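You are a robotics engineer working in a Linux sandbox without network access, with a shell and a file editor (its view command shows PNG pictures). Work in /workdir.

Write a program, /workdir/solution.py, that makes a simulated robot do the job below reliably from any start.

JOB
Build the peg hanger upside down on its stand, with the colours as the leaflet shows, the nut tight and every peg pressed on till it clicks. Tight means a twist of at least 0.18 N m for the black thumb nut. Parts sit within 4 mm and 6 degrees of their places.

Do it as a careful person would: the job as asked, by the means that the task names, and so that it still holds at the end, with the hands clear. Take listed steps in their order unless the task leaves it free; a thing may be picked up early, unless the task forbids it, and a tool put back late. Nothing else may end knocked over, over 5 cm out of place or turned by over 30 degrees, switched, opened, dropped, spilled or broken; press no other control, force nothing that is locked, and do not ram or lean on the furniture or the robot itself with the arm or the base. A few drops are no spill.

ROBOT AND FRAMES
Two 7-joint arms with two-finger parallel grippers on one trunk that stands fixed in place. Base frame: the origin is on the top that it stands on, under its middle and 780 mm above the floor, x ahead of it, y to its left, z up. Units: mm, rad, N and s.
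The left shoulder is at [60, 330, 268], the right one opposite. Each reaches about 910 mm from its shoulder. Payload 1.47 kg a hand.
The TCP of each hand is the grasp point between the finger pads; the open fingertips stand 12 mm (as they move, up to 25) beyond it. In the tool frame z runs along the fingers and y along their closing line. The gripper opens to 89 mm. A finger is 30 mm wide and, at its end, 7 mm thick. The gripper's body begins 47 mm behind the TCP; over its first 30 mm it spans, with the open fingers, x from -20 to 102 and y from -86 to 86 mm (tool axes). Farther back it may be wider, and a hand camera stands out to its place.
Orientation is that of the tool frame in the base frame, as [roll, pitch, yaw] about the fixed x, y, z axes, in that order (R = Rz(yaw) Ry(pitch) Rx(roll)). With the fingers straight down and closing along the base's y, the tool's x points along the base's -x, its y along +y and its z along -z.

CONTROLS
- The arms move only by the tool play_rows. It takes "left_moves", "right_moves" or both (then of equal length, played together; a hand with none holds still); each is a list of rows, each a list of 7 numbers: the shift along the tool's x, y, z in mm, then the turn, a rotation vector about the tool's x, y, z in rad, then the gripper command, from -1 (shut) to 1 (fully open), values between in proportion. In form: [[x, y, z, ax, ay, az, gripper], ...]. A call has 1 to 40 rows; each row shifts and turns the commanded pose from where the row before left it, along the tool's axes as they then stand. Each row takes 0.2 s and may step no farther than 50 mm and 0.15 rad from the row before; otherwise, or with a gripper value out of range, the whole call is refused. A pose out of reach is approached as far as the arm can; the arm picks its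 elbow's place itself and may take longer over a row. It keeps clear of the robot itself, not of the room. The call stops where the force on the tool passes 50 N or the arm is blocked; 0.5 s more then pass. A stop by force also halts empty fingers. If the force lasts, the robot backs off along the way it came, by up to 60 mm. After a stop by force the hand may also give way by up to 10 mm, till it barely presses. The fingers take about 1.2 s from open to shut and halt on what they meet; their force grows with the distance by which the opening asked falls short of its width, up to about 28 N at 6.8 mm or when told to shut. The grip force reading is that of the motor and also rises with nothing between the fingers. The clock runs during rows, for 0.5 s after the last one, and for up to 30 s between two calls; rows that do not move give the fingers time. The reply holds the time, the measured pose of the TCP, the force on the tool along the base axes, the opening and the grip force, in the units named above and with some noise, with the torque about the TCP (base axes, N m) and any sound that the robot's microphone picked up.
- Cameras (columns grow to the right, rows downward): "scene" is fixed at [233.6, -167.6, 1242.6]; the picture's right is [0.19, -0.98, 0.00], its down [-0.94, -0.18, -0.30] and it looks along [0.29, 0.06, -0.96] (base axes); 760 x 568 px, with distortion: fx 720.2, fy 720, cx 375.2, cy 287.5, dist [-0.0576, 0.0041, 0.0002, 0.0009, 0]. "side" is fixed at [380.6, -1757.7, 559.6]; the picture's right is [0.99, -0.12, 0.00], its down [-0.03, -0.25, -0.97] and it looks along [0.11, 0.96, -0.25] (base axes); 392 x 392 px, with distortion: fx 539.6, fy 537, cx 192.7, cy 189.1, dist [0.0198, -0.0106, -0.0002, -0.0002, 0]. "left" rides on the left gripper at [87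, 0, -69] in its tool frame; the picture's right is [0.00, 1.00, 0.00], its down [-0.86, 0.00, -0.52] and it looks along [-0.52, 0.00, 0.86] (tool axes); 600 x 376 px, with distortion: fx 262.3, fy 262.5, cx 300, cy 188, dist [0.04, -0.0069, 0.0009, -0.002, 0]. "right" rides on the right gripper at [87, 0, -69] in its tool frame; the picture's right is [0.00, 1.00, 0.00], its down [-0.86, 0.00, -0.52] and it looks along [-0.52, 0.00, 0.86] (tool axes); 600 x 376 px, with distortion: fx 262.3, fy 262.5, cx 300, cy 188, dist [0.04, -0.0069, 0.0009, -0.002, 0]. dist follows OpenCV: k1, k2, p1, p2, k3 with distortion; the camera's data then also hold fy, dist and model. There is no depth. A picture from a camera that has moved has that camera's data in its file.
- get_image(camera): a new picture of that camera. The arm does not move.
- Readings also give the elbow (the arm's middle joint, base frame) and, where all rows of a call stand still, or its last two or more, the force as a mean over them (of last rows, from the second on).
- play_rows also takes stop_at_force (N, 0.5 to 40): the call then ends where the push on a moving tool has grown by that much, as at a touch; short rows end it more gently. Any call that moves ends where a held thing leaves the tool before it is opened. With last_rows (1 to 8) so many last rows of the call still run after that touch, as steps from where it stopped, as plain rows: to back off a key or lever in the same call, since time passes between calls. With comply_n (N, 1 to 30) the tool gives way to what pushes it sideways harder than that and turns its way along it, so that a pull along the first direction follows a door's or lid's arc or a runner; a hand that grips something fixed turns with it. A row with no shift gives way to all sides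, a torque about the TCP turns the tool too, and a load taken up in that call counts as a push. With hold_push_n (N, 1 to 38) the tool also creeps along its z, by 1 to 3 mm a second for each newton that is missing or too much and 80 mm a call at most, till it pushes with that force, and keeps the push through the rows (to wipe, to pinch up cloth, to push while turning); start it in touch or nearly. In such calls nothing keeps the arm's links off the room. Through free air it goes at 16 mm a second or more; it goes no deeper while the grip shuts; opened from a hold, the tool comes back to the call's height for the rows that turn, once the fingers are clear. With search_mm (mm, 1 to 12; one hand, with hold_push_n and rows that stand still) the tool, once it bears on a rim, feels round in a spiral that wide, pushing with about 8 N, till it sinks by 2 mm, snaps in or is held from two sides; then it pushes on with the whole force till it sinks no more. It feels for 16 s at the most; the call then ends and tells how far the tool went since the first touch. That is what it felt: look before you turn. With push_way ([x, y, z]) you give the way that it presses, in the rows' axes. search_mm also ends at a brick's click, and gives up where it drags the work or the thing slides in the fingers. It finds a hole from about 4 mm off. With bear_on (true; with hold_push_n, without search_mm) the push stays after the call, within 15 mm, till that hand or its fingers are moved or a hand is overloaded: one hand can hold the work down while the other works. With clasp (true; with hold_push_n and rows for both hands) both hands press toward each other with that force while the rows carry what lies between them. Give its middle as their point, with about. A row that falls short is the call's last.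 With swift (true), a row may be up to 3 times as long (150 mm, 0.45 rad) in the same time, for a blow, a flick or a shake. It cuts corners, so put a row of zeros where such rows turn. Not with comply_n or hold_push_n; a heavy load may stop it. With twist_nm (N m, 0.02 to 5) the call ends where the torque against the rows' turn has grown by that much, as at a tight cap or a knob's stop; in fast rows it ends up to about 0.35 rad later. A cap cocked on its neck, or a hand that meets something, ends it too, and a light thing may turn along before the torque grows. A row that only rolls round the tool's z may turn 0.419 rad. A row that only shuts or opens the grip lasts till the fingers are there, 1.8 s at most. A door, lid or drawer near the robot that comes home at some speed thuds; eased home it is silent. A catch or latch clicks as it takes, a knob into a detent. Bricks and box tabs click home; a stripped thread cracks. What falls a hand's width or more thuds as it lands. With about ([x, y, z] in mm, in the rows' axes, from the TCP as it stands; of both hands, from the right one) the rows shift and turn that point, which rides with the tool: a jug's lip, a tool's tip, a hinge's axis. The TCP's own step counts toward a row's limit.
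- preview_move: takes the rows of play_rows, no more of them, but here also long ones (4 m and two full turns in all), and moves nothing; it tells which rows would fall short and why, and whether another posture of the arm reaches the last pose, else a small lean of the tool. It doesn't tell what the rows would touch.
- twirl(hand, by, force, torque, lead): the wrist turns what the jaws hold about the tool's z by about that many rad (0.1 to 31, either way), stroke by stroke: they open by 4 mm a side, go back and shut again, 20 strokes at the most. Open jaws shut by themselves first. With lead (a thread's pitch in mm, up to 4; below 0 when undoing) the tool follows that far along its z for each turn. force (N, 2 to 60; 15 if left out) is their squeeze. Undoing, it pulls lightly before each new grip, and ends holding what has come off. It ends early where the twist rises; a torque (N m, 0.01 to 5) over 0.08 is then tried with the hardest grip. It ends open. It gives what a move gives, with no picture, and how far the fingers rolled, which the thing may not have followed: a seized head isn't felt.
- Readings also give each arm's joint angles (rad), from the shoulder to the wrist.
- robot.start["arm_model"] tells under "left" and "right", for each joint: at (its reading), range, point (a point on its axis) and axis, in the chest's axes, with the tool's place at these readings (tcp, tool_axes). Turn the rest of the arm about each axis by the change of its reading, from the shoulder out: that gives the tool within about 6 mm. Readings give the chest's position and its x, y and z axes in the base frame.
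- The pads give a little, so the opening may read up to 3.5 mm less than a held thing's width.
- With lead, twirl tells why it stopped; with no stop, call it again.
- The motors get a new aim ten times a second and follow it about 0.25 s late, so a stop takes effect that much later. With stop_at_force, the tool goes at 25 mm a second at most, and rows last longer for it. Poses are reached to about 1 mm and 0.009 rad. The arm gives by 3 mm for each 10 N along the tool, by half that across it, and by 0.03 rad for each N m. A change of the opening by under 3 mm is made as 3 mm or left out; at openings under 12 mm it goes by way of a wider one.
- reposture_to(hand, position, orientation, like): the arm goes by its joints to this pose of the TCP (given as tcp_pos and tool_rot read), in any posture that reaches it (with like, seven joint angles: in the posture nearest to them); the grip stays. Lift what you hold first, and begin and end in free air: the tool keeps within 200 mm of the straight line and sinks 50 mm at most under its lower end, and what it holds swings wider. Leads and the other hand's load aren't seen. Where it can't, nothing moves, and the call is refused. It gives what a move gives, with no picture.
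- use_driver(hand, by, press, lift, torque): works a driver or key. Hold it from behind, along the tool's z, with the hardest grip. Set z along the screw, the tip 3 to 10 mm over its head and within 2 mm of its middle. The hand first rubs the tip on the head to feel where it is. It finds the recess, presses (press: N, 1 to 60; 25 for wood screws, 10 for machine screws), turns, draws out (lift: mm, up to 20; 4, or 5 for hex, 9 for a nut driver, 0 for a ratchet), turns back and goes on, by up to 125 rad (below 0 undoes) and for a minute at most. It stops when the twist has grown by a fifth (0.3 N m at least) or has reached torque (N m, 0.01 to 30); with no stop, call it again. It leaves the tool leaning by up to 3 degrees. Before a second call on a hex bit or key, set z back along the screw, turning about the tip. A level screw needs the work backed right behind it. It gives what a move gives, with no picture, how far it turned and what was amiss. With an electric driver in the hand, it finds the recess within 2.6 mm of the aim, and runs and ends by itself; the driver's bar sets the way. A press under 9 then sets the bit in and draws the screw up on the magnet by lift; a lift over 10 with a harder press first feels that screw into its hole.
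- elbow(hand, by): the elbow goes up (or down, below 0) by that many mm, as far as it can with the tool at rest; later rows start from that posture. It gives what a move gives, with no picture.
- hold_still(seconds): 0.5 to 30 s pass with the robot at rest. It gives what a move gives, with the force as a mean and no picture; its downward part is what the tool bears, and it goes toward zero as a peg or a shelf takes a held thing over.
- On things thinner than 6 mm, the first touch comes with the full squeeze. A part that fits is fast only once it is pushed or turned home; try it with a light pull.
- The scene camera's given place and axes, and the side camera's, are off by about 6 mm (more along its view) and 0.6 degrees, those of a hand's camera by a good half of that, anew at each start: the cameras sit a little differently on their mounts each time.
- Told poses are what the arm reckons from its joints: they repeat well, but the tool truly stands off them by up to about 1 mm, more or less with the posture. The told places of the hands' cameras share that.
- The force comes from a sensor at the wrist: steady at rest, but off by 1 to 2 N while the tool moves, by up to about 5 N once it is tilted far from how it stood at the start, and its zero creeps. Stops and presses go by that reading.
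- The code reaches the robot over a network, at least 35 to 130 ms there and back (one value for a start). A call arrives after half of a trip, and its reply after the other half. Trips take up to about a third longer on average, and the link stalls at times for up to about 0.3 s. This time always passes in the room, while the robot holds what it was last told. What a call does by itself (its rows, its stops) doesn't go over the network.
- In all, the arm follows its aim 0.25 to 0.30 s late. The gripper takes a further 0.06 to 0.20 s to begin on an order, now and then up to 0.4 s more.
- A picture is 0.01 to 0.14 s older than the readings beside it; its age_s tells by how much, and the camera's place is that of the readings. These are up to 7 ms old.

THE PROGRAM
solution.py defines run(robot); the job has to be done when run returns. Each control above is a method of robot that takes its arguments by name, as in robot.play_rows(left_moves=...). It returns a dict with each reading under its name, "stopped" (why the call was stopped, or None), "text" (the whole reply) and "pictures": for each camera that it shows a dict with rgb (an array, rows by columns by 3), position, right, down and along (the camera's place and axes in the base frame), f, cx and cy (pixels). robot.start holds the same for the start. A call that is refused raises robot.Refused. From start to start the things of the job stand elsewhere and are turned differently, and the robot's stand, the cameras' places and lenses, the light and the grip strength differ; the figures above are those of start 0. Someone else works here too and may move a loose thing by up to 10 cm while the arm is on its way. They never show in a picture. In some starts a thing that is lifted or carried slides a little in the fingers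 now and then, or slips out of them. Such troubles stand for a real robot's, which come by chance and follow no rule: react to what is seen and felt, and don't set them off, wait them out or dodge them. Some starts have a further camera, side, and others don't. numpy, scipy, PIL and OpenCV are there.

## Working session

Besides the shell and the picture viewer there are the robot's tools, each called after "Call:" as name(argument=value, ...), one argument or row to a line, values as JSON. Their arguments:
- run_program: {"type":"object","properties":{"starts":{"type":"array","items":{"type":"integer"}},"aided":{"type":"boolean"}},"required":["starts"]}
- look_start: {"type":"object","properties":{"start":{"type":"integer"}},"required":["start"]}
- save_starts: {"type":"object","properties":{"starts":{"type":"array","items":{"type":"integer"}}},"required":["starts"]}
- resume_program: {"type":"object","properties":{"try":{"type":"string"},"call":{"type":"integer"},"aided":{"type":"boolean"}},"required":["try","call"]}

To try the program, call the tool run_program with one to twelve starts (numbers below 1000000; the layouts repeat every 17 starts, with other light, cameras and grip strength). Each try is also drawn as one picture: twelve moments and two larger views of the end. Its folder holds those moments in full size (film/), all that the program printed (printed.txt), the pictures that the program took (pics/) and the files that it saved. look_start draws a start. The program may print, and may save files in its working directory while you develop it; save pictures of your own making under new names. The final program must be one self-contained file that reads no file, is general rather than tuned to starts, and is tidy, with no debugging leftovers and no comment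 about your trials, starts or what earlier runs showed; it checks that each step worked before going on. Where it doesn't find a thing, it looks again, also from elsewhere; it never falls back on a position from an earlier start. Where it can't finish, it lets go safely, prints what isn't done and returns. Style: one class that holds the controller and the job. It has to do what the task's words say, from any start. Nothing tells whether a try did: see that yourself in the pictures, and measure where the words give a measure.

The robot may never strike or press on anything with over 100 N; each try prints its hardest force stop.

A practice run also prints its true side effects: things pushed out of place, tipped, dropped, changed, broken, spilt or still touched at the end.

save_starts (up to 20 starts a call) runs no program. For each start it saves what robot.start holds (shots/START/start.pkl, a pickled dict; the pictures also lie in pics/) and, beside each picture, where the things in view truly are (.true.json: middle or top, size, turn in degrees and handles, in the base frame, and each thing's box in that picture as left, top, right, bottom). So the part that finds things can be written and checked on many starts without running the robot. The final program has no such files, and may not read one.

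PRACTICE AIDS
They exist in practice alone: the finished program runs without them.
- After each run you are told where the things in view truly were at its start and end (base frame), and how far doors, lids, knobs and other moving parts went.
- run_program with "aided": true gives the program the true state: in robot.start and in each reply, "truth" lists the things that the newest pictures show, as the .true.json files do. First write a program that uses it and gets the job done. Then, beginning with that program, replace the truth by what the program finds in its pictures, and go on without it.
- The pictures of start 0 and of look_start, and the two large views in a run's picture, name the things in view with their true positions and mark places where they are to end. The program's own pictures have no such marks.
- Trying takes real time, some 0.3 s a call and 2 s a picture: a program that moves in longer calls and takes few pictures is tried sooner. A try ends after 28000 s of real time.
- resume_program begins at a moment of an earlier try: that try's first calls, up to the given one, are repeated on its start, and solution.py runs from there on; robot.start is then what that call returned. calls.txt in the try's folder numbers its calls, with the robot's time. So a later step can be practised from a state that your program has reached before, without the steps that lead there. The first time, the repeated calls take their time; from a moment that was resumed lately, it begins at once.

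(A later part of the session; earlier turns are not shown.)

Call:
run_program(
  starts=[1036,1037,1038,1039,1040,1041,1042,1043,1044,1045,1046,1047],
)

```text
start 1036: the program ran to its end; ended at 1303 s after 585 calls; force stops 0; side effects: none; picture: runs/048_start1036/film.png
truly, at the start (base frame, mm): grey hanger arm middle [431.0, -208.0, 19.0], turned -125.0 degrees; grey hanger arm middle [340.0, -147.0, 19.0], turned -127.0 degrees; grey hanger arm middle [326.0, -220.0, 19.0], turned 45.0 degrees; grey hanger arm middle [334.0, -360.0, 19.0], turned -47.0 degrees; green clamp disc middle [543.0, -133.0, 13.0], turned -172.0 degrees; black thumb nut middle [519.0, -217.0, 16.0], turned -31.0 degrees; yellow swivel peg middle [689.0, 32.0, 39.0], turned 45.0 degrees; yellow swivel peg middle [732.0, 74.0, 39.0], turned 44.0 degrees; yellow swivel peg middle [774.0, 117.0, 39.0], turned 45.0 degrees; yellow swivel peg middle [640.0, 82.0, 39.0], turned 45.0 degrees; blue swivel peg middle [682.0, 124.0, 39.0], turned 45.0 degrees; blue swivel peg middle [725.0, 166.0, 39.0], turned 44.0 degrees; blue swivel peg middle [591.0, 132.0, 39.0], turned 45.0 degrees; blue swivel peg middle [633.0, 174.0, 39.0], turned 45.0 degrees; red swivel peg middle [676.0, 216.0, 39.0], turned 45.0 degrees; spray nozzle middle [404.0, 641.0, 199.0], turned to 90.0 degrees (shut 0.0, open 90.0)
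truly, at the end (base frame, mm): grey hanger arm middle [491.0, 43.0, 99.0], turned 89.0 degrees; grey hanger arm middle [490.0, -117.0, 99.0], turned -90.0 degrees; grey hanger arm middle [570.0, -36.0, 99.0], turned 0.0 degrees; grey hanger arm middle [411.0, -37.0, 99.0], turned -180.0 degrees; green clamp disc middle [490.0, -36.0, 105.0], turned -35.0 degrees; black thumb nut middle [490.0, -37.0, 115.0], turned 111.0 degrees; yellow swivel peg middle [416.0, -37.0, 131.0], turned 0.0 degrees; yellow swivel peg middle [490.0, -112.0, 131.0], turned -90.0 degrees; yellow swivel peg middle [565.0, -36.0, 131.0], turned 1.0 degrees; yellow swivel peg middle [491.0, 38.0, 131.0], turned 90.0 degrees; blue swivel peg middle [490.0, -170.0, 131.0], turned -91.0 degrees; blue swivel peg middle [623.0, -36.0, 131.0], turned 1.0 degrees; blue swivel peg middle [358.0, -37.0, 131.0], turned 180.0 degrees; blue swivel peg middle [492.0, 96.0, 131.0], turned 91.0 degrees; red swivel peg middle [490.0, -37.0, 154.0], turned 45.0 degrees; spray head middle [418.0, 593.0, 111.0], turned -73.0 degrees
truly, parts that move: spray nozzle turns from 0 (shut) to 90 (open) degrees: 90 at the start, 90 to 90 on the way, 90 at the end
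The peg hanger is built.

start 1037: the program ran to its end; ended at 1519 s after 677 calls; force stops 0; side effects: none; picture: runs/048_start1037/film.png
truly, at the start (base frame, mm): grey hanger arm middle [337.0, -100.0, 19.0], turned 40.0 degrees; grey hanger arm middle [316.0, -219.0, 19.0], turned 25.0 degrees; grey hanger arm middle [331.0, -277.0, 19.0], turned 45.0 degrees; grey hanger arm middle [519.0, -176.0, 19.0], turned 55.0 degrees; green clamp disc middle [450.0, -135.0, 13.0], turned -34.0 degrees; black thumb nut middle [319.0, -397.0, 13.0], turned -111.0 degrees; yellow swivel peg middle [689.0, 32.0, 39.0], turned 45.0 degrees; yellow swivel peg middle [732.0, 74.0, 39.0], turned 44.0 degrees; yellow swivel peg middle [774.0, 117.0, 39.0], turned 44.0 degrees; yellow swivel peg middle [640.0, 82.0, 39.0], turned 45.0 degrees; blue swivel peg middle [682.0, 124.0, 39.0], turned 45.0 degrees; blue swivel peg middle [725.0, 166.0, 39.0], turned 44.0 degrees; blue swivel peg middle [590.0, 132.0, 39.0], turned 45.0 degrees; blue swivel peg middle [633.0, 174.0, 39.0], turned 45.0 degrees; red swivel peg middle [676.0, 216.0, 39.0], turned 45.0 degrees; spray nozzle middle [404.0, 641.0, 199.0], turned to 90.0 degrees (shut 0.0, open 90.0)
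truly, at the end (base frame, mm): grey hanger arm middle [570.0, -39.0, 99.0], turned -1.0 degrees; grey hanger arm middle [490.0, -118.0, 99.0], turned -91.0 degrees; grey hanger arm middle [410.0, -38.0, 99.0], turned 180.0 degrees; grey hanger arm middle [491.0, 42.0, 99.0], turned 89.0 degrees; green clamp disc middle [491.0, -39.0, 105.0], turned 104.0 degrees; black thumb nut middle [490.0, -38.0, 115.0], turned 94.0 degrees; yellow swivel peg middle [415.0, -38.0, 131.0], turned 0.0 degrees; yellow swivel peg middle [490.0, -113.0, 131.0], turned -90.0 degrees; yellow swivel peg middle [565.0, -39.0, 131.0], turned -3.0 degrees; yellow swivel peg middle [491.0, 37.0, 131.0], turned 89.0 degrees; blue swivel peg middle [357.0, -38.0, 131.0], turned 179.0 degrees; blue swivel peg middle [623.0, -40.0, 131.0], turned -1.0 degrees; blue swivel peg middle [490.0, -171.0, 131.0], turned 89.0 degrees; blue swivel peg middle [492.0, 95.0, 131.0], turned 90.0 degrees; red swivel peg middle [490.0, -38.0, 154.0], turned 41.0 degrees; spray head middle [418.0, 593.0, 111.0], turned -73.0 degrees
truly, parts that move: spray nozzle turns from 0 (shut) to 90 (open) degrees: 90 at the start, 90 to 90 on the way, 90 at the end
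The peg hanger is built.

start 1038: the program ran to its end; ended at 1320 s after 586 calls; force stops 0; side effects: none; picture: runs/048_start1038/film.png
truly, at the start (base frame, mm): grey hanger arm middle [529.0, -149.0, 19.0], turned -80.0 degrees; grey hanger arm middle [267.0, -314.0, 19.0], turned -45.0 degrees; grey hanger arm middle [339.0, -127.0, 19.0], turned 52.0 degrees; grey hanger arm middle [361.0, -255.0, 19.0], turned 45.0 degrees; green clamp disc middle [372.0, -328.0, 13.0], turned 96.0 degrees; black thumb nut middle [472.0, -292.0, 16.0], turned 24.0 degrees; yellow swivel peg middle [689.0, 32.0, 39.0], turned 45.0 degrees; yellow swivel peg middle [732.0, 74.0, 39.0], turned 44.0 degrees; yellow swivel peg middle [774.0, 116.0, 39.0], turned 44.0 degrees; yellow swivel peg middle [640.0, 82.0, 39.0], turned 45.0 degrees; blue swivel peg middle [683.0, 124.0, 39.0], turned 45.0 degrees; blue swivel peg middle [725.0, 166.0, 39.0], turned 44.0 degrees; blue swivel peg middle [590.0, 132.0, 39.0], turned 45.0 degrees; blue swivel peg middle [633.0, 174.0, 39.0], turned 45.0 degrees; red swivel peg middle [676.0, 216.0, 39.0], turned 44.0 degrees; spray nozzle middle [404.0, 641.0, 199.0], turned to 90.0 degrees (shut 0.0, open 90.0)
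truly, at the end (base frame, mm): grey hanger arm middle [570.0, -38.0, 99.0], turned 0.0 degrees; grey hanger arm middle [490.0, 43.0, 99.0], turned 90.0 degrees; grey hanger arm middle [490.0, -117.0, 99.0], turned -90.0 degrees; grey hanger arm middle [410.0, -37.0, 99.0], turned 180.0 degrees; green clamp disc middle [490.0, -38.0, 105.0], turned 143.0 degrees; black thumb nut middle [490.0, -37.0, 115.0], turned 170.0 degrees; yellow swivel peg middle [415.0, -37.0, 131.0], turned -1.0 degrees; yellow swivel peg middle [490.0, -112.0, 131.0], turned -90.0 degrees; yellow swivel peg middle [565.0, -38.0, 131.0], turned 0.0 degrees; yellow swivel peg middle [490.0, 38.0, 131.0], turned 90.0 degrees; blue swivel peg middle [357.0, -36.0, 131.0], turned 179.0 degrees; blue swivel peg middle [623.0, -39.0, 131.0], turned 1.0 degrees; blue swivel peg middle [491.0, -170.0, 131.0], turned 91.0 degrees; blue swivel peg middle [490.0, 96.0, 131.0], turned 91.0 degrees; red swivel peg middle [490.0, -37.0, 154.0], turned 44.0 degrees; spray head middle [418.0, 593.0, 111.0], turned -73.0 degrees
truly, parts that move: spray nozzle turns from 0 (shut) to 90 (open) degrees: 90 at the start, 90 to 90 on the way, 90 at the end
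The peg hanger is built.

start 1039: the program ran to its end; ended at 1359 s after 609 calls; force stops 0; side effects: none; picture: runs/048_start1039/film.png
truly, at the start (base frame, mm): grey hanger arm middle [256.0, -149.0, 19.0], turned 45.0 degrees; grey hanger arm middle [311.0, -148.0, 19.0], turned 45.0 degrees; grey hanger arm middle [351.0, -248.0, 19.0], turned -179.0 degrees; grey hanger arm middle [490.0, -224.0, 19.0], turned 147.0 degrees; green clamp disc middle [302.0, -343.0, 13.0], turned -135.0 degrees; black thumb nut middle [385.0, -393.0, 16.0], turned 149.0 degrees; yellow swivel peg middle [689.0, 32.0, 39.0], turned 45.0 degrees; yellow swivel peg middle [732.0, 74.0, 39.0], turned 45.0 degrees; yellow swivel peg middle [774.0, 116.0, 39.0], turned 45.0 degrees; yellow swivel peg middle [640.0, 82.0, 39.0], turned 45.0 degrees; blue swivel peg middle [682.0, 124.0, 39.0], turned 45.0 degrees; blue swivel peg middle [725.0, 166.0, 39.0], turned 44.0 degrees; blue swivel peg middle [590.0, 132.0, 39.0], turned 45.0 degrees; blue swivel peg middle [633.0, 174.0, 39.0], turned 45.0 degrees; red swivel peg middle [676.0, 216.0, 39.0], turned 45.0 degrees; leaflet middle [334.0, 100.0, 138.0], turned 48.0 degrees
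truly, at the end (base frame, mm): grey hanger arm middle [491.0, -117.0, 99.0], turned -90.0 degrees; grey hanger arm middle [571.0, -37.0, 99.0], turned 0.0 degrees; grey hanger arm middle [411.0, -38.0, 99.0], turned 180.0 degrees; grey hanger arm middle [489.0, 43.0, 99.0], turned 90.0 degrees; green clamp disc middle [491.0, -37.0, 105.0], turned 62.0 degrees; black thumb nut middle [491.0, -37.0, 115.0], turned -179.0 degrees; yellow swivel peg middle [416.0, -38.0, 131.0], turned -1.0 degrees; yellow swivel peg middle [491.0, -112.0, 131.0], turned -89.0 degrees; yellow swivel peg middle [566.0, -37.0, 131.0], turned 2.0 degrees; yellow swivel peg middle [489.0, 38.0, 131.0], turned 91.0 degrees; blue swivel peg middle [624.0, -36.0, 131.0], turned -179.0 degrees; blue swivel peg middle [491.0, -170.0, 131.0], turned -90.0 degrees; blue swivel peg middle [358.0, -37.0, 131.0], turned -1.0 degrees; blue swivel peg middle [489.0, 96.0, 131.0], turned 90.0 degrees; red swivel peg middle [491.0, -37.0, 154.0], turned 46.0 degrees; spray head middle [418.0, 593.0, 111.0], turned -73.0 degrees
The blue part slipped out of the fingers.
The peg hanger is built.

start 1040: the program ran to its end; ended at 1392 s after 627 calls; force stops 0; side effects: none; picture: runs/048_start1040/film.png
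truly, at the start (base frame, mm): grey hanger arm middle [256.0, -149.0, 19.0], turned 45.0 degrees; grey hanger arm middle [290.0, -196.0, 19.0], turned -149.0 degrees; grey hanger arm middle [414.0, -355.0, 19.0], turned -141.0 degrees; grey hanger arm middle [468.0, -114.0, 19.0], turned 149.0 degrees; green clamp disc middle [237.0, -328.0, 10.0], turned -96.0 degrees; black thumb nut middle [292.0, -272.0, 16.0], turned 140.0 degrees; yellow swivel peg middle [689.0, 32.0, 39.0], turned 45.0 degrees; yellow swivel peg middle [732.0, 74.0, 39.0], turned 45.0 degrees; yellow swivel peg middle [774.0, 117.0, 39.0], turned 45.0 degrees; yellow swivel peg middle [640.0, 82.0, 39.0], turned 45.0 degrees; blue swivel peg middle [682.0, 124.0, 39.0], turned 45.0 degrees; blue swivel peg middle [725.0, 166.0, 39.0], turned 43.0 degrees; blue swivel peg middle [590.0, 132.0, 39.0], turned 45.0 degrees; blue swivel peg middle [633.0, 174.0, 39.0], turned 45.0 degrees; red swivel peg middle [676.0, 216.0, 39.0], turned 45.0 degrees; leaflet middle [334.0, 101.0, 138.0], turned 48.0 degrees
truly, at the end (base frame, mm): grey hanger arm middle [571.0, -38.0, 99.0], turned 0.0 degrees; grey hanger arm middle [490.0, -118.0, 99.0], turned -91.0 degrees; grey hanger arm middle [490.0, 42.0, 99.0], turned 90.0 degrees; grey hanger arm middle [411.0, -38.0, 99.0], turned -179.0 degrees; green clamp disc middle [490.0, -37.0, 105.0], turned -79.0 degrees; black thumb nut middle [490.0, -37.0, 115.0], turned -96.0 degrees; yellow swivel peg middle [416.0, -38.0, 131.0], turned 0.0 degrees; yellow swivel peg middle [490.0, -113.0, 131.0], turned -90.0 degrees; yellow swivel peg middle [566.0, -38.0, 131.0], turned 1.0 degrees; yellow swivel peg middle [490.0, 37.0, 131.0], turned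 90.0 degrees; blue swivel peg middle [358.0, -38.0, 131.0], turned 179.0 degrees; blue swivel peg middle [624.0, -38.0, 131.0], turned 1.0 degrees; blue swivel peg middle [489.0, -171.0, 131.0], turned 89.0 degrees; blue swivel peg middle [490.0, 95.0, 131.0], turned 91.0 degrees; red swivel peg middle [490.0, -37.0, 154.0], turned 42.0 degrees; spray head middle [418.0, 593.0, 111.0], turned -73.0 degrees
The peg hanger is built.

start 1041: the program ran to its end; ended at 1341 s after 629 calls; force stops 0; side effects: none; picture: runs/048_start1041/film.png
truly, at the start (base frame, mm): grey hanger arm middle [256.0, -149.0, 19.0], turned 45.0 degrees; grey hanger arm middle [315.0, -254.0, 19.0], turned -7.0 degrees; grey hanger arm middle [553.0, -187.0, 19.0], turned -160.0 degrees; grey hanger arm middle [447.0, -113.0, 19.0], turned -70.0 degrees; green clamp disc middle [367.0, -359.0, 13.0], turned -60.0 degrees; black thumb nut middle [481.0, -251.0, 16.0], turned 151.0 degrees; yellow swivel peg middle [689.0, 32.0, 39.0], turned 45.0 degrees; yellow swivel peg middle [732.0, 74.0, 39.0], turned 44.0 degrees; yellow swivel peg middle [774.0, 117.0, 39.0], turned 45.0 degrees; yellow swivel peg middle [640.0, 82.0, 39.0], turned 45.0 degrees; blue swivel peg middle [682.0, 124.0, 39.0], turned 45.0 degrees; blue swivel peg middle [725.0, 166.0, 39.0], turned 44.0 degrees; blue swivel peg middle [590.0, 132.0, 39.0], turned 45.0 degrees; blue swivel peg middle [633.0, 174.0, 39.0], turned 45.0 degrees; red swivel peg middle [676.0, 216.0, 39.0], turned 45.0 degrees; leaflet middle [334.0, 101.0, 138.0], turned 48.0 degrees
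truly, at the end (base frame, mm): grey hanger arm middle [490.0, -118.0, 99.0], turned -90.0 degrees; grey hanger arm middle [571.0, -38.0, 99.0], turned 0.0 degrees; grey hanger arm middle [492.0, 43.0, 99.0], turned 89.0 degrees; grey hanger arm middle [411.0, -36.0, 99.0], turned 179.0 degrees; green clamp disc middle [490.0, -37.0, 105.0], turned 1.0 degrees; black thumb nut middle [490.0, -37.0, 115.0], turned -175.0 degrees; yellow swivel peg middle [416.0, -36.0, 131.0], turned -1.0 degrees; yellow swivel peg middle [490.0, -112.0, 131.0], turned -90.0 degrees; yellow swivel peg middle [566.0, -38.0, 131.0], turned 1.0 degrees; yellow swivel peg middle [492.0, 38.0, 131.0], turned 90.0 degrees; blue swivel peg middle [358.0, -36.0, 131.0], turned 178.0 degrees; blue swivel peg middle [623.0, -38.0, 131.0], turned 1.0 degrees; blue swivel peg middle [493.0, 96.0, 131.0], turned 90.0 degrees; blue swivel peg middle [490.0, -170.0, 131.0], turned -91.0 degrees; red swivel peg middle [490.0, -37.0, 154.0], turned 44.0 degrees; spray head middle [418.0, 593.0, 111.0], turned -73.0 degrees
The peg hanger is built.

start 1042: the program ran to its end; ended at 1317 s after 608 calls; force stops 0; side effects: none; picture: runs/048_start1042/film.png
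truly, at the start (base frame, mm): grey hanger arm middle [256.0, -149.0, 19.0], turned 45.0 degrees; grey hanger arm middle [555.0, -156.0, 19.0], turned 19.0 degrees; grey hanger arm middle [262.0, -240.0, 19.0], turned -127.0 degrees; grey hanger arm middle [379.0, -215.0, 19.0], turned -158.0 degrees; green clamp disc middle [380.0, -392.0, 13.0], turned -82.0 degrees; black thumb nut middle [344.0, -115.0, 16.0], turned 28.0 degrees; yellow swivel peg middle [689.0, 32.0, 39.0], turned 45.0 degrees; yellow swivel peg middle [732.0, 74.0, 39.0], turned 44.0 degrees; yellow swivel peg middle [774.0, 117.0, 39.0], turned 45.0 degrees; yellow swivel peg middle [640.0, 82.0, 39.0], turned 45.0 degrees; blue swivel peg middle [682.0, 124.0, 39.0], turned 45.0 degrees; blue swivel peg middle [725.0, 166.0, 39.0], turned 44.0 degrees; blue swivel peg middle [590.0, 132.0, 39.0], turned 45.0 degrees; blue swivel peg middle [633.0, 174.0, 39.0], turned 45.0 degrees; red swivel peg middle [676.0, 216.0, 39.0], turned 45.0 degrees; leaflet middle [334.0, 100.0, 138.0], turned 47.0 degrees
truly, at the end (base frame, mm): grey hanger arm middle [570.0, -37.0, 99.0], turned 0.0 degrees; grey hanger arm middle [491.0, -118.0, 99.0], turned -90.0 degrees; grey hanger arm middle [410.0, -36.0, 99.0], turned 179.0 degrees; grey hanger arm middle [491.0, 43.0, 99.0], turned 90.0 degrees; green clamp disc middle [491.0, -37.0, 105.0], turned -21.0 degrees; black thumb nut middle [491.0, -37.0, 115.0], turned 68.0 degrees; yellow swivel peg middle [415.0, -36.0, 131.0], turned -1.0 degrees; yellow swivel peg middle [491.0, -113.0, 131.0], turned -91.0 degrees; yellow swivel peg middle [565.0, -37.0, 131.0], turned 1.0 degrees; yellow swivel peg middle [491.0, 38.0, 131.0], turned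 91.0 degrees; blue swivel peg middle [357.0, -35.0, 131.0], turned 178.0 degrees; blue swivel peg middle [623.0, -36.0, 131.0], turned 1.0 degrees; blue swivel peg middle [491.0, -171.0, 131.0], turned 90.0 degrees; blue swivel peg middle [491.0, 96.0, 131.0], turned 91.0 degrees; red swivel peg middle [491.0, -37.0, 154.0], turned 45.0 degrees; spray head middle [418.0, 593.0, 111.0], turned -73.0 degrees
The peg hanger is built.

start 1043: the program ran to its end; ended at 1535 s after 684 calls; force stops 0; side effects: none; picture: runs/048_start1043/film.png
truly, at the start (base frame, mm): grey hanger arm middle [256.0, -293.0, 19.0], turned 36.0 degrees; grey hanger arm middle [376.0, -312.0, 19.0], turned 42.0 degrees; grey hanger arm middle [501.0, -236.0, 19.0], turned 168.0 degrees; grey hanger arm middle [396.0, -211.0, 19.0], turned -137.0 degrees; green clamp disc middle [390.0, -394.0, 13.0], turned -33.0 degrees; black thumb nut middle [416.0, -53.0, 16.0], turned 170.0 degrees; yellow swivel peg middle [689.0, 32.0, 39.0], turned 45.0 degrees; yellow swivel peg middle [732.0, 74.0, 39.0], turned 44.0 degrees; yellow swivel peg middle [774.0, 116.0, 39.0], turned 45.0 degrees; yellow swivel peg middle [640.0, 82.0, 39.0], turned 45.0 degrees; blue swivel peg middle [682.0, 124.0, 39.0], turned 45.0 degrees; blue swivel peg middle [725.0, 166.0, 39.0], turned 44.0 degrees; blue swivel peg middle [590.0, 132.0, 39.0], turned 45.0 degrees; blue swivel peg middle [633.0, 174.0, 39.0], turned 45.0 degrees; red swivel peg middle [676.0, 216.0, 39.0], turned 45.0 degrees; leaflet middle [335.0, 97.0, 138.0], turned 45.0 degrees
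truly, at the end (base frame, mm): grey hanger arm middle [570.0, -38.0, 99.0], turned 0.0 degrees; grey hanger arm middle [490.0, -118.0, 99.0], turned -90.0 degrees; grey hanger arm middle [491.0, 43.0, 99.0], turned 89.0 degrees; grey hanger arm middle [410.0, -36.0, 99.0], turned 179.0 degrees; green clamp disc middle [491.0, -37.0, 105.0], turned -23.0 degrees; black thumb nut middle [490.0, -37.0, 115.0], turned -57.0 degrees; yellow swivel peg middle [415.0, -36.0, 131.0], turned -2.0 degrees; yellow swivel peg middle [565.0, -38.0, 131.0], turned 0.0 degrees; yellow swivel peg middle [490.0, -113.0, 131.0], turned -89.0 degrees; yellow swivel peg middle [491.0, 38.0, 131.0], turned 90.0 degrees; blue swivel peg middle [489.0, -171.0, 131.0], turned -90.0 degrees; blue swivel peg middle [623.0, -38.0, 131.0], turned 2.0 degrees; blue swivel peg middle [357.0, -35.0, 131.0], turned 177.0 degrees; blue swivel peg middle [492.0, 96.0, 131.0], turned 90.0 degrees; red swivel peg middle [490.0, -37.0, 154.0], turned 43.0 degrees; spray head middle [418.0, 593.0, 111.0], turned -73.0 degrees
The yellow part slipped out of the fingers.
The peg hanger is built.

start 1044: the program ran to its end; ended at 1425 s after 633 calls; force stops 0; side effects: none; picture: runs/048_start1044/film.png
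truly, at the start (base frame, mm): grey hanger arm middle [256.0, -149.0, 19.0], turned 45.0 degrees; grey hanger arm middle [266.0, -348.0, 17.0], turned 147.0 degrees; grey hanger arm middle [435.0, -147.0, 19.0], turned -68.0 degrees; grey hanger arm middle [441.0, -286.0, 19.0], turned -59.0 degrees; green clamp disc middle [286.0, -243.0, 13.0], turned 93.0 degrees; black thumb nut middle [362.0, -198.0, 16.0], turned 145.0 degrees; yellow swivel peg middle [689.0, 32.0, 39.0], turned 45.0 degrees; yellow swivel peg middle [732.0, 74.0, 39.0], turned 45.0 degrees; yellow swivel peg middle [774.0, 117.0, 39.0], turned 45.0 degrees; yellow swivel peg middle [640.0, 82.0, 39.0], turned 45.0 degrees; blue swivel peg middle [682.0, 124.0, 39.0], turned 45.0 degrees; blue swivel peg middle [725.0, 166.0, 39.0], turned 44.0 degrees; blue swivel peg middle [590.0, 132.0, 39.0], turned 45.0 degrees; blue swivel peg middle [633.0, 174.0, 39.0], turned 45.0 degrees; red swivel peg middle [676.0, 216.0, 39.0], turned 45.0 degrees; leaflet middle [334.0, 101.0, 138.0], turned 48.0 degrees
truly, at the end (base frame, mm): grey hanger arm middle [490.0, -120.0, 99.0], turned -90.0 degrees; grey hanger arm middle [570.0, -39.0, 99.0], turned 1.0 degrees; grey hanger arm middle [409.0, -39.0, 99.0], turned 180.0 degrees; grey hanger arm middle [491.0, 41.0, 99.0], turned 89.0 degrees; green clamp disc middle [490.0, -39.0, 105.0], turned -27.0 degrees; black thumb nut middle [490.0, -39.0, 115.0], turned -83.0 degrees; yellow swivel peg middle [414.0, -39.0, 131.0], turned 1.0 degrees; yellow swivel peg middle [490.0, -115.0, 131.0], turned -91.0 degrees; yellow swivel peg middle [565.0, -39.0, 131.0], turned 1.0 degrees; yellow swivel peg middle [491.0, 36.0, 131.0], turned 89.0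 degrees; blue swivel peg middle [490.0, -173.0, 131.0], turned -91.0 degrees; blue swivel peg middle [623.0, -38.0, 131.0], turned 1.0 degrees; blue swivel peg middle [356.0, -39.0, 131.0], turned 179.0 degrees; blue swivel peg middle [492.0, 94.0, 131.0], turned 90.0 degrees; red swivel peg middle [490.0, -39.0, 154.0], turned 44.0 degrees; spray head middle [418.0, 593.0, 111.0], turned -73.0 degrees
The yellow part slipped out of the fingers.
The peg hanger is built.

start 1045: the program ran to its end; ended at 1265 s after 573 calls; force stops 0; side effects: none; picture: runs/048_start1045/film.png
truly, at the start (base frame, mm): grey hanger arm middle [242.0, -230.0, 19.0], turned -146.0 degrees; grey hanger arm middle [331.0, -377.0, 19.0], turned 123.0 degrees; grey hanger arm middle [411.0, -144.0, 19.0], turned -26.0 degrees; grey hanger arm middle [362.0, -255.0, 19.0], turned 45.0 degrees; green clamp disc middle [433.0, -328.0, 13.0], turned -90.0 degrees; black thumb nut middle [490.0, -210.0, 16.0], turned -79.0 degrees; yellow swivel peg middle [689.0, 32.0, 39.0], turned 45.0 degrees; yellow swivel peg middle [732.0, 74.0, 39.0], turned 45.0 degrees; yellow swivel peg middle [774.0, 117.0, 39.0], turned 45.0 degrees; yellow swivel peg middle [640.0, 82.0, 39.0], turned 45.0 degrees; blue swivel peg middle [682.0, 124.0, 39.0], turned 45.0 degrees; blue swivel peg middle [725.0, 166.0, 39.0], turned 44.0 degrees; blue swivel peg middle [590.0, 132.0, 39.0], turned 45.0 degrees; blue swivel peg middle [633.0, 174.0, 39.0], turned 45.0 degrees; red swivel peg middle [676.0, 216.0, 39.0], turned 45.0 degrees; leaflet middle [335.0, 99.0, 138.0], turned 47.0 degrees
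truly, at the end (base frame, mm): grey hanger arm middle [491.0, -118.0, 99.0], turned -90.0 degrees; grey hanger arm middle [411.0, -38.0, 99.0], turned -179.0 degrees; grey hanger arm middle [491.0, 42.0, 99.0], turned 90.0 degrees; grey hanger arm middle [571.0, -38.0, 99.0], turned 0.0 degrees; green clamp disc middle [491.0, -37.0, 105.0], turned -71.0 degrees; black thumb nut middle [491.0, -38.0, 115.0], turned 153.0 degrees; yellow swivel peg middle [416.0, -38.0, 131.0], turned 0.0 degrees; yellow swivel peg middle [491.0, -113.0, 131.0], turned -90.0 degrees; yellow swivel peg middle [565.0, -38.0, 131.0], turned 0.0 degrees; yellow swivel peg middle [491.0, 37.0, 131.0], turned 90.0 degrees; blue swivel peg middle [491.0, 95.0, 131.0], turned 90.0 degrees; blue swivel peg middle [623.0, -38.0, 131.0], turned 1.0 degrees; blue swivel peg middle [491.0, -171.0, 131.0], turned 90.0 degrees; blue swivel peg middle [358.0, -38.0, 131.0], turned 180.0 degrees; red swivel peg middle [491.0, -38.0, 154.0], turned 45.0 degrees; purple spray bottle middle [419.0, 590.0, 81.0], turned -73.0 degrees
The peg hanger is built.

start 1046: the program ran to its end; ended at 1440 s after 630 calls; force stops 0; side effects: none; picture: runs/048_start1046/film.png
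truly, at the start (base frame, mm): grey hanger arm middle [410.0, -307.0, 19.0], turned 88.0 degrees; grey hanger arm middle [403.0, -131.0, 19.0], turned -63.0 degrees; grey hanger arm middle [247.0, -303.0, 19.0], turned -62.0 degrees; grey hanger arm middle [546.0, -200.0, 19.0], turned -156.0 degrees; green clamp disc middle [327.0, -204.0, 13.0], turned -30.0 degrees; black thumb nut middle [265.0, -245.0, 16.0], turned -135.0 degrees; yellow swivel peg middle [689.0, 32.0, 39.0], turned 45.0 degrees; yellow swivel peg middle [732.0, 74.0, 39.0], turned 44.0 degrees; yellow swivel peg middle [774.0, 117.0, 39.0], turned 45.0 degrees; yellow swivel peg middle [640.0, 82.0, 39.0], turned 45.0 degrees; blue swivel peg middle [682.0, 124.0, 39.0], turned 45.0 degrees; blue swivel peg middle [725.0, 166.0, 39.0], turned 44.0 degrees; blue swivel peg middle [590.0, 132.0, 39.0], turned 45.0 degrees; blue swivel peg middle [633.0, 174.0, 39.0], turned 45.0 degrees; red swivel peg middle [676.0, 216.0, 39.0], turned 45.0 degrees; spray nozzle middle [404.0, 641.0, 199.0], turned to 90.0 degrees (shut 0.0, open 90.0)
truly, at the end (base frame, mm): grey hanger arm middle [411.0, -36.0, 99.0], turned 180.0 degrees; grey hanger arm middle [490.0, -117.0, 99.0], turned -91.0 degrees; grey hanger arm middle [570.0, -38.0, 99.0], turned 0.0 degrees; grey hanger arm middle [492.0, 43.0, 99.0], turned 89.0 degrees; green clamp disc middle [490.0, -37.0, 105.0], turned 29.0 degrees; black thumb nut middle [491.0, -37.0, 115.0], turned 0.0 degrees; yellow swivel peg middle [416.0, -36.0, 131.0], turned -4.0 degrees; yellow swivel peg middle [490.0, -112.0, 131.0], turned -91.0 degrees; yellow swivel peg middle [565.0, -38.0, 131.0], turned -2.0 degrees; yellow swivel peg middle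 [491.0, 37.0, 131.0], turned 89.0 degrees; blue swivel peg middle [358.0, -36.0, 131.0], turned -2.0 degrees; blue swivel peg middle [623.0, -38.0, 131.0], turned 0.0 degrees; blue swivel peg middle [489.0, -170.0, 131.0], turned 88.0 degrees; blue swivel peg middle [492.0, 95.0, 131.0], turned 89.0 degrees; red swivel peg middle [491.0, -37.0, 154.0], turned 41.0 degrees; spray head middle [418.0, 593.0, 111.0], turned -73.0 degrees
truly, parts that move: spray nozzle turns from 0 (shut) to 90 (open) degrees: 90 at the start, 90 to 90 on the way, 90 at the end
The blue part slipped out of the fingers.
The blue part slipped out of the fingers.
The peg hanger is built.

start 1047: the program ran to its end; ended at 1724 s after 760 calls; force stops 0; side effects: none; picture: runs/048_start1047/film.png
truly, at the start (base frame, mm): grey hanger arm middle [256.0, -149.0, 19.0], turned 45.0 degrees; grey hanger arm middle [351.0, -120.0, 19.0], turned 30.0 degrees; grey hanger arm middle [325.0, -390.0, 19.0], turned -96.0 degrees; grey hanger arm middle [404.0, -240.0, 19.0], turned -18.0 degrees; green clamp disc middle [550.0, -118.0, 13.0], turned 122.0 degrees; black thumb nut middle [274.0, -223.0, 16.0], turned 170.0 degrees; yellow swivel peg middle [689.0, 32.0, 39.0], turned 45.0 degrees; yellow swivel peg middle [732.0, 74.0, 39.0], turned 44.0 degrees; yellow swivel peg middle [774.0, 117.0, 39.0], turned 45.0 degrees; yellow swivel peg middle [640.0, 82.0, 39.0], turned 45.0 degrees; blue swivel peg middle [682.0, 124.0, 39.0], turned 45.0 degrees; blue swivel peg middle [725.0, 166.0, 39.0], turned 44.0 degrees; blue swivel peg middle [590.0, 132.0, 39.0], turned 45.0 degrees; blue swivel peg middle [633.0, 174.0, 39.0], turned 45.0 degrees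; red swivel peg middle [676.0, 216.0, 39.0], turned 45.0 degrees; leaflet middle [334.0, 100.0, 138.0], turned 47.0 degrees
truly, at the end (base frame, mm): grey hanger arm middle [569.0, -39.0, 99.0], turned 0.0 degrees; grey hanger arm middle [490.0, -119.0, 99.0], turned -90.0 degrees; grey hanger arm middle [409.0, -38.0, 99.0], turned 179.0 degrees; grey hanger arm middle [491.0, 41.0, 99.0], turned 89.0 degrees; green clamp disc middle [489.0, -38.0, 105.0], turned -72.0 degrees; black thumb nut middle [490.0, -39.0, 115.0], turned -81.0 degrees; yellow swivel peg middle [414.0, -38.0, 131.0], turned -1.0 degrees; yellow swivel peg middle [490.0, -114.0, 131.0], turned -89.0 degrees; yellow swivel peg middle [564.0, -39.0, 131.0], turned 0.0 degrees; yellow swivel peg middle [490.0, 36.0, 131.0], turned 89.0 degrees; blue swivel peg middle [356.0, -37.0, 131.0], turned 179.0 degrees; blue swivel peg middle [622.0, -39.0, 131.0], turned -1.0 degrees; blue swivel peg middle [491.0, 94.0, 131.0], turned 90.0 degrees; blue swivel peg middle [490.0, -172.0, 131.0], turned 90.0 degrees; red swivel peg middle [490.0, -39.0, 154.0], turned 41.0 degrees; spray head middle [418.0, 593.0, 111.0], turned -73.0 degrees
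The blue part slipped out of the fingers.
The blue part slipped out of the fingers.
The peg hanger is built.
```

```bash
cd /workdir; cat dev/sm.py | head -60; ls runs/048_start1036 runs/048_start1036/film; for d in runs/048_*; do echo $d; cat $d/printed.txt | head; grep -ci "leant\|thud\|crack" $d/calls.txt; done
```

```text
"""sm.py RUN...: a compact account of each try"""
import sys,glob,re,os
for run in sys.argv[1:]:
  for d in glob.glob('/workdir/runs/%s'%run) or sorted(glob.glob('/workdir/runs/%s*'%run)):
    o=[];print('==',d.split('/')[-1],open(d+'/printed.txt').read().strip().replace('\n',' / ')[-400:]);st=False;sk=''
    for l in open(d+'/trace.txt'):
        l=l.strip()
        m=re.match(r'> (mount|tighten|put_aside|hunt|straighten|press_from_above|slide_out|swivel|regrip)\S* ?(\w*).*call (\d+)',l)
        if m:
            if m[1] in('mount','tighten','straighten'): o.append('| %s@%s:'%(m[2] if m[1]=='mount' else m[1][:8],m[3]))
            else: o.append(m[1].upper()+'@'+m[3])
            if m[1]=='straighten': st=True;o.append(sk)
        elif l.startswith('< straighten'): st=False;o.append(l.split()[3][0]+tr)
        elif l.startswith('skews'):
            sk=re.sub(r'\s+',' ',re.search(r'\[.*?\] stray \S+ hub \[.*?\]',l)[0]).replace('stray ','').replace(' hub ','');tr=' true'+' '.join(re.findall(r', (-?\d+)\)',l))+' h'+l.split()[-1]
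            if st: o.append(sk)
        elif l.startswith('= plan '):
            m=re.search(r'grasp\(c(\d+) o(\d+) .* p(\S+) r',l)
            m=m or re.search(r'grasp\(c(\d+) o(\d+) .* (t\d+)',l)
            if not m or int(m[1])>25: o.append('g(c%s,p%s)'%(m[1],m[3]) if m else 'NG')
        elif l.startswith('DROP'): o.append('DROP:'+l.split()[2])
        elif l.startswith('> park'): o.append('~')
        elif l.startswith('> ease'): o.append('EASE')
        elif l.startswith('offset'): o.append(re.search(r'at stand \[.*?\]',l)[0])
        elif l.startswith('< pick -> False'): o.append('PICKFAIL')
        elif l.startswith('= lower'): o.append('L%.0f'%float(l.split('-> ')[1].split()[0]))
        elif l.startswith('= feel_in'): o.append('f%.0f'%float(l.split('-> ')[1].split()[0]))
        elif l.startswith('= sits') and '-> False' in l:
            w='NOTSIT:'+re.match(r'= sits ([a-z]+)',l)[1]; o.append(w)
        elif l.startswith('= travel') and 'False' in l: o.append('TRAVELFAIL')
        elif re.match('= measure_(hub|built)',l) and '-> False' in l: o.append('no'+l.split()[1][8:])
        elif l.startswith('= measure_grip'):
            o+=['UNKNOWN']*('-> False' in l);m=re.search(r'-> \w+ (\S+) n(\d+) (\S+) n(\d+) slid (\[.*?\]).* d(\[.*?\])',l)
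            if m:
                dd=[float(x) for x in m[6][1:-1].split()]; took=float(m[3])>float(m[1])+.15 and int(m[4])>int(m[2])+12
                if took or max(map(abs,dd))>2.5: o.append('%s(%s/%s d%s)'%('SLID' if took else 'off',m[1],m[3],dd))
        elif 'heard' in l:
            m=re.search(r'F \[\S+ \S+ (\S+)\]',l); o.append(l.split('heard: ')[1].split(' | ')[0]+'%.0f'%float(m[1]))
        elif l.startswith('< press -> False'): o.append('NOCLICK')
        elif l.startswith('= bears_twist'): o.append('twist'+l.split()[3])
        if 'leant' in l or ('out of reach' in l and ' elbow ' not in l): o.append('BAD[%s %s]'%(l.split()[0],l[-60:]))
        if l.startswith('#') and 'stopped' in l and 'touch' not in l and 'torque' not in l and 'sank' not in l and 'snap' not in l: o.append('STOP[%s %s]'%(l.split()[0],l.split('stopped')[-1].split('):')[-1][:45]))
    print(' '.join(o))
runs/048_start1036:
calls.txt
film
film.png
pics
printed.txt
solution.py

runs/048_start1036/film:
00_0s.png
01_33s.png
02_87s.png
03_128s.png
04_181s.png
05_259s.png
06_399s.png
07_592s.png
08_837s.png
09_978s.png
10_1148s.png
11_1303s.png
runs/048_start1036
The peg hanger is built.
0
runs/048_start1037
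The peg hanger is built.
0
runs/048_start1038
The peg hanger is built.
0
runs/048_start1039
The blue part slipped out of the fingers.
The peg hanger is built.
0
runs/048_start1040
The peg hanger is built.
0
runs/048_start1041
The peg hanger is built.
0
runs/048_start1042
The peg hanger is built.
0
runs/048_start1043
The yellow part slipped out of the fingers.
The peg hanger is built.
0
runs/048_start1044
The yellow part slipped out of the fingers.
The peg hanger is built.
0
runs/048_start1045
The peg hanger is built.
0
runs/048_start1046
The blue part slipped out of the fingers.
The blue part slipped out of the fingers.
The peg hanger is built.
0
runs/048_start1047
The blue part slipped out of the fingers.
The blue part slipped out of the fingers.
The peg hanger is built.
0
```

View /workdir/runs/048_start1047/film.png

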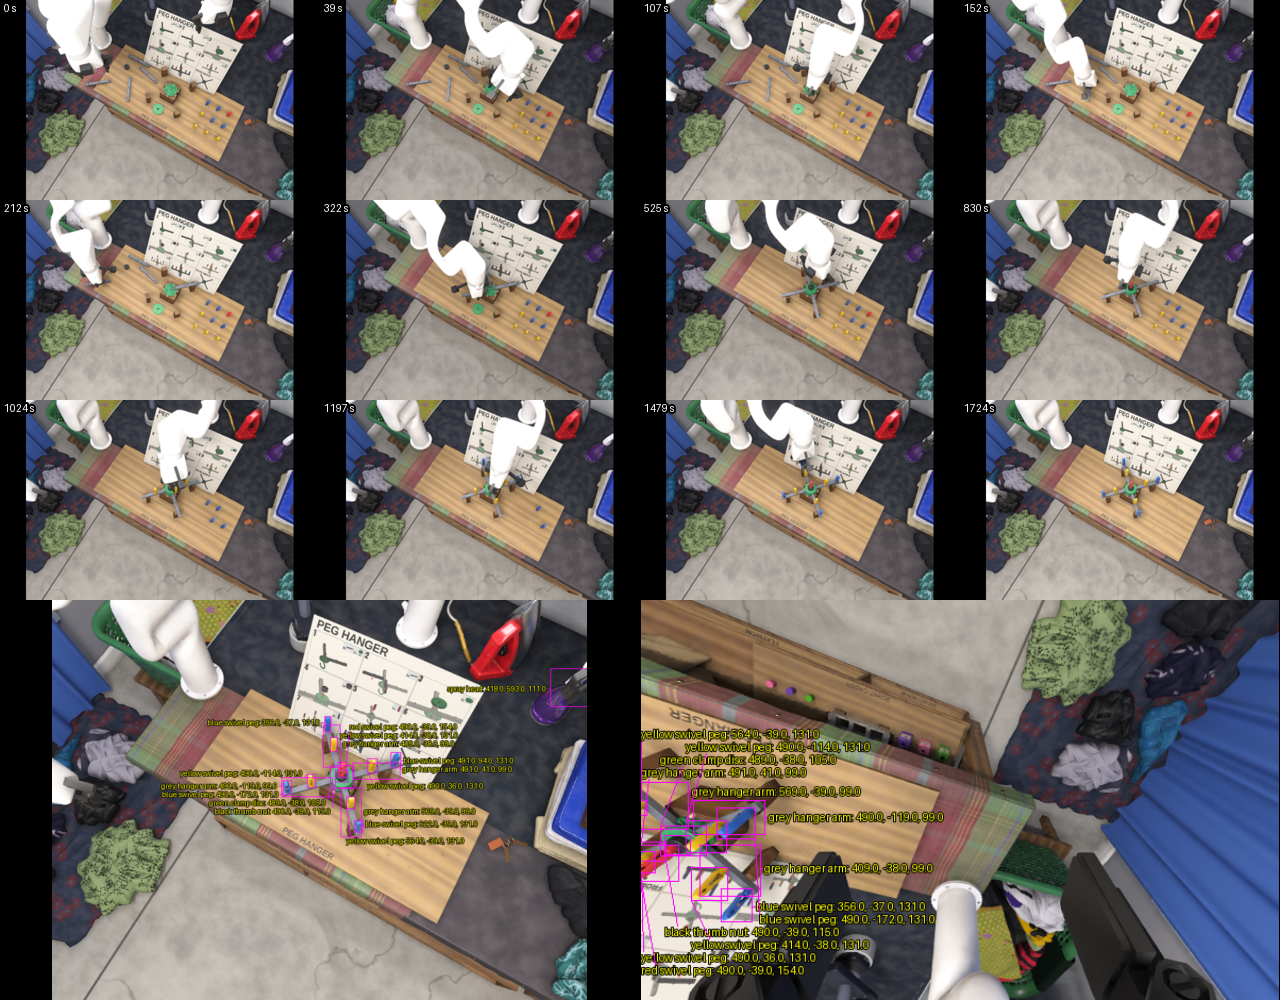

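```bash
cd /workdir; python - <<'E'
import glob,cv2,numpy as np
t=[]
for d in sorted(glob.glob('runs/048_*')):
    f=sorted(glob.glob(d+'/film/*.png'))[-1]; im=cv2.imread(f)
    h,w=im.shape[:2]
    c=cv2.resize(im[int(h*.15):int(h*.8),int(w*.3):int(w*.85)],(418,370))
    cv2.putText(c,d[-4:],(5,25),0,.8,(0,255,255),2); t.append(c)
cv2.imwrite('pics/c14_a.png',np.vstack([np.hstack(t[i:i+4]) for i in (0,4,8)]))
E
for d in runs/048_*; do echo $d twirls $(grep -c twirl $d/calls.txt); done; cmp solution.py runs/048_start1036/solution.py && echo same; grep twirl runs/048_start1047/calls.txt | cut -c1-250; grep -n "twist_nm" runs/048_start1047/calls.txt | cut -c1-200
```

```text
runs/048_start1036 twirls 3
runs/048_start1037 twirls 3
runs/048_start1038 twirls 3
runs/048_start1039 twirls 3
runs/048_start1040 twirls 3
runs/048_start1041 twirls 3
runs/048_start1042 twirls 3
runs/048_start1043 twirls 3
runs/048_start1044 twirls 3
runs/048_start1045 twirls 3
runs/048_start1046 twirls 3
runs/048_start1047 twirls 3
same
243 620.3 s twirl
252 684.8 s twirl
261 747.4 s twirl
```

View /workdir/pics/c14_a.png

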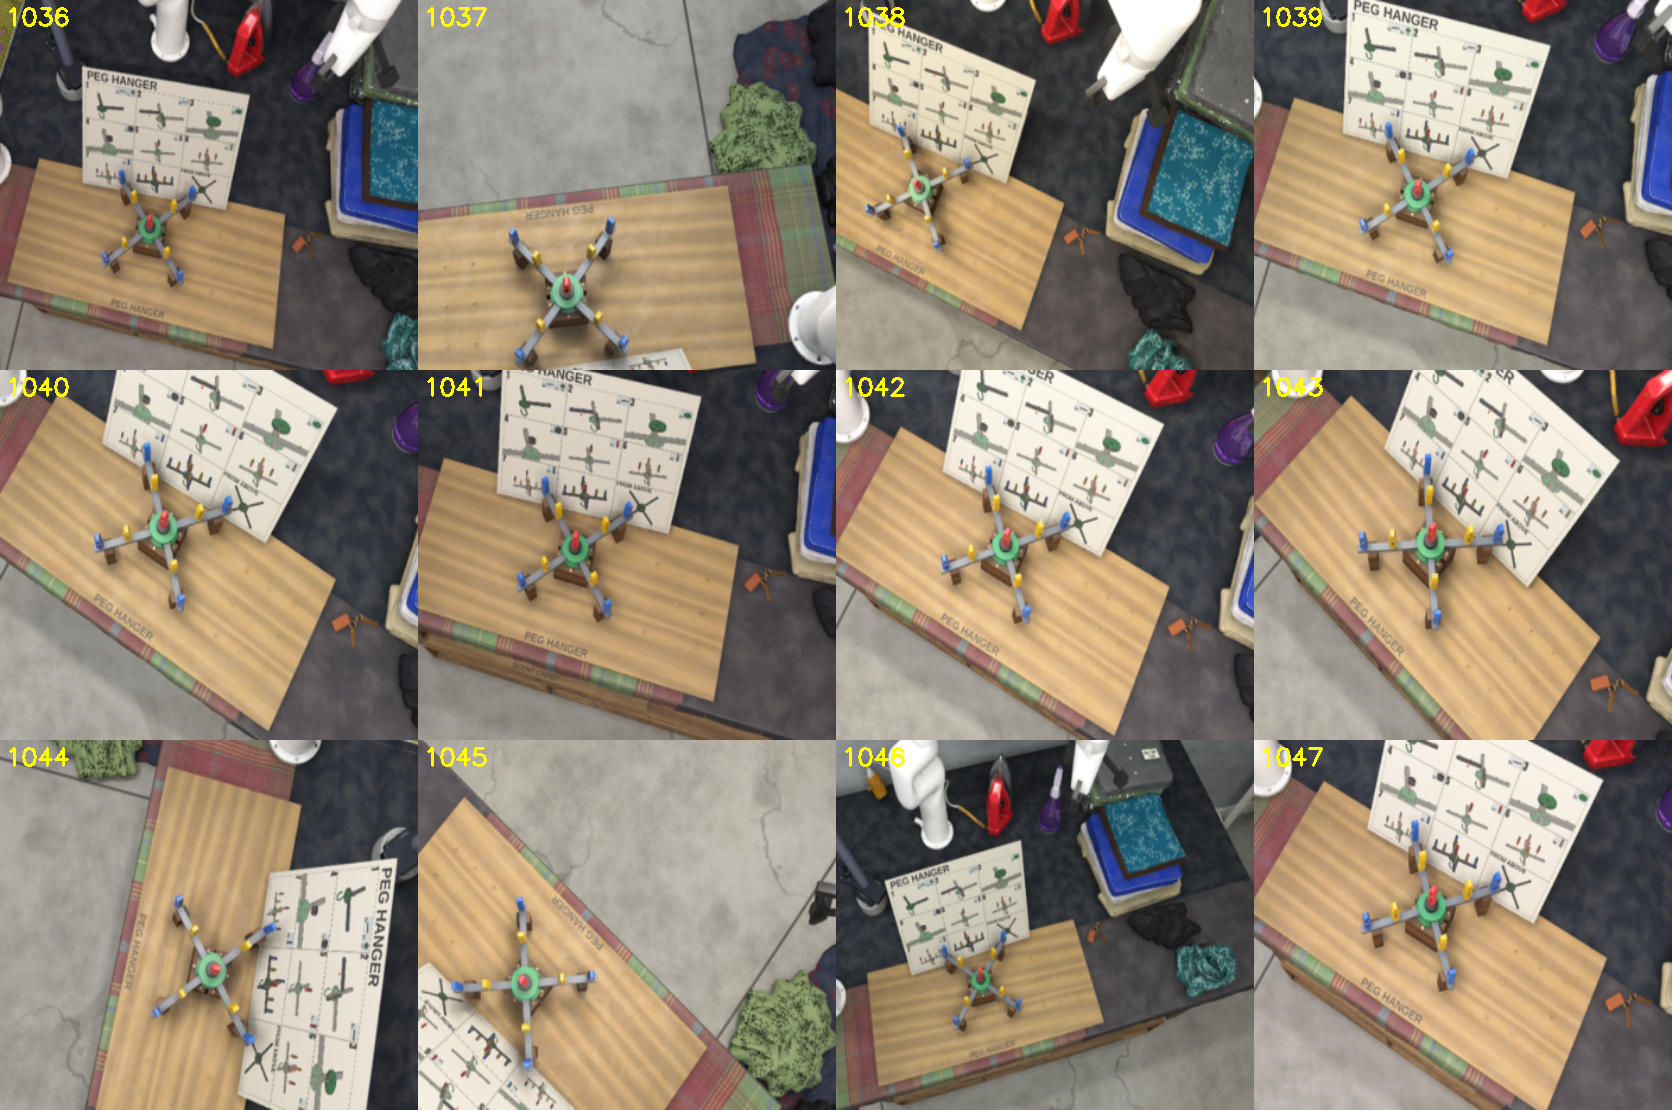

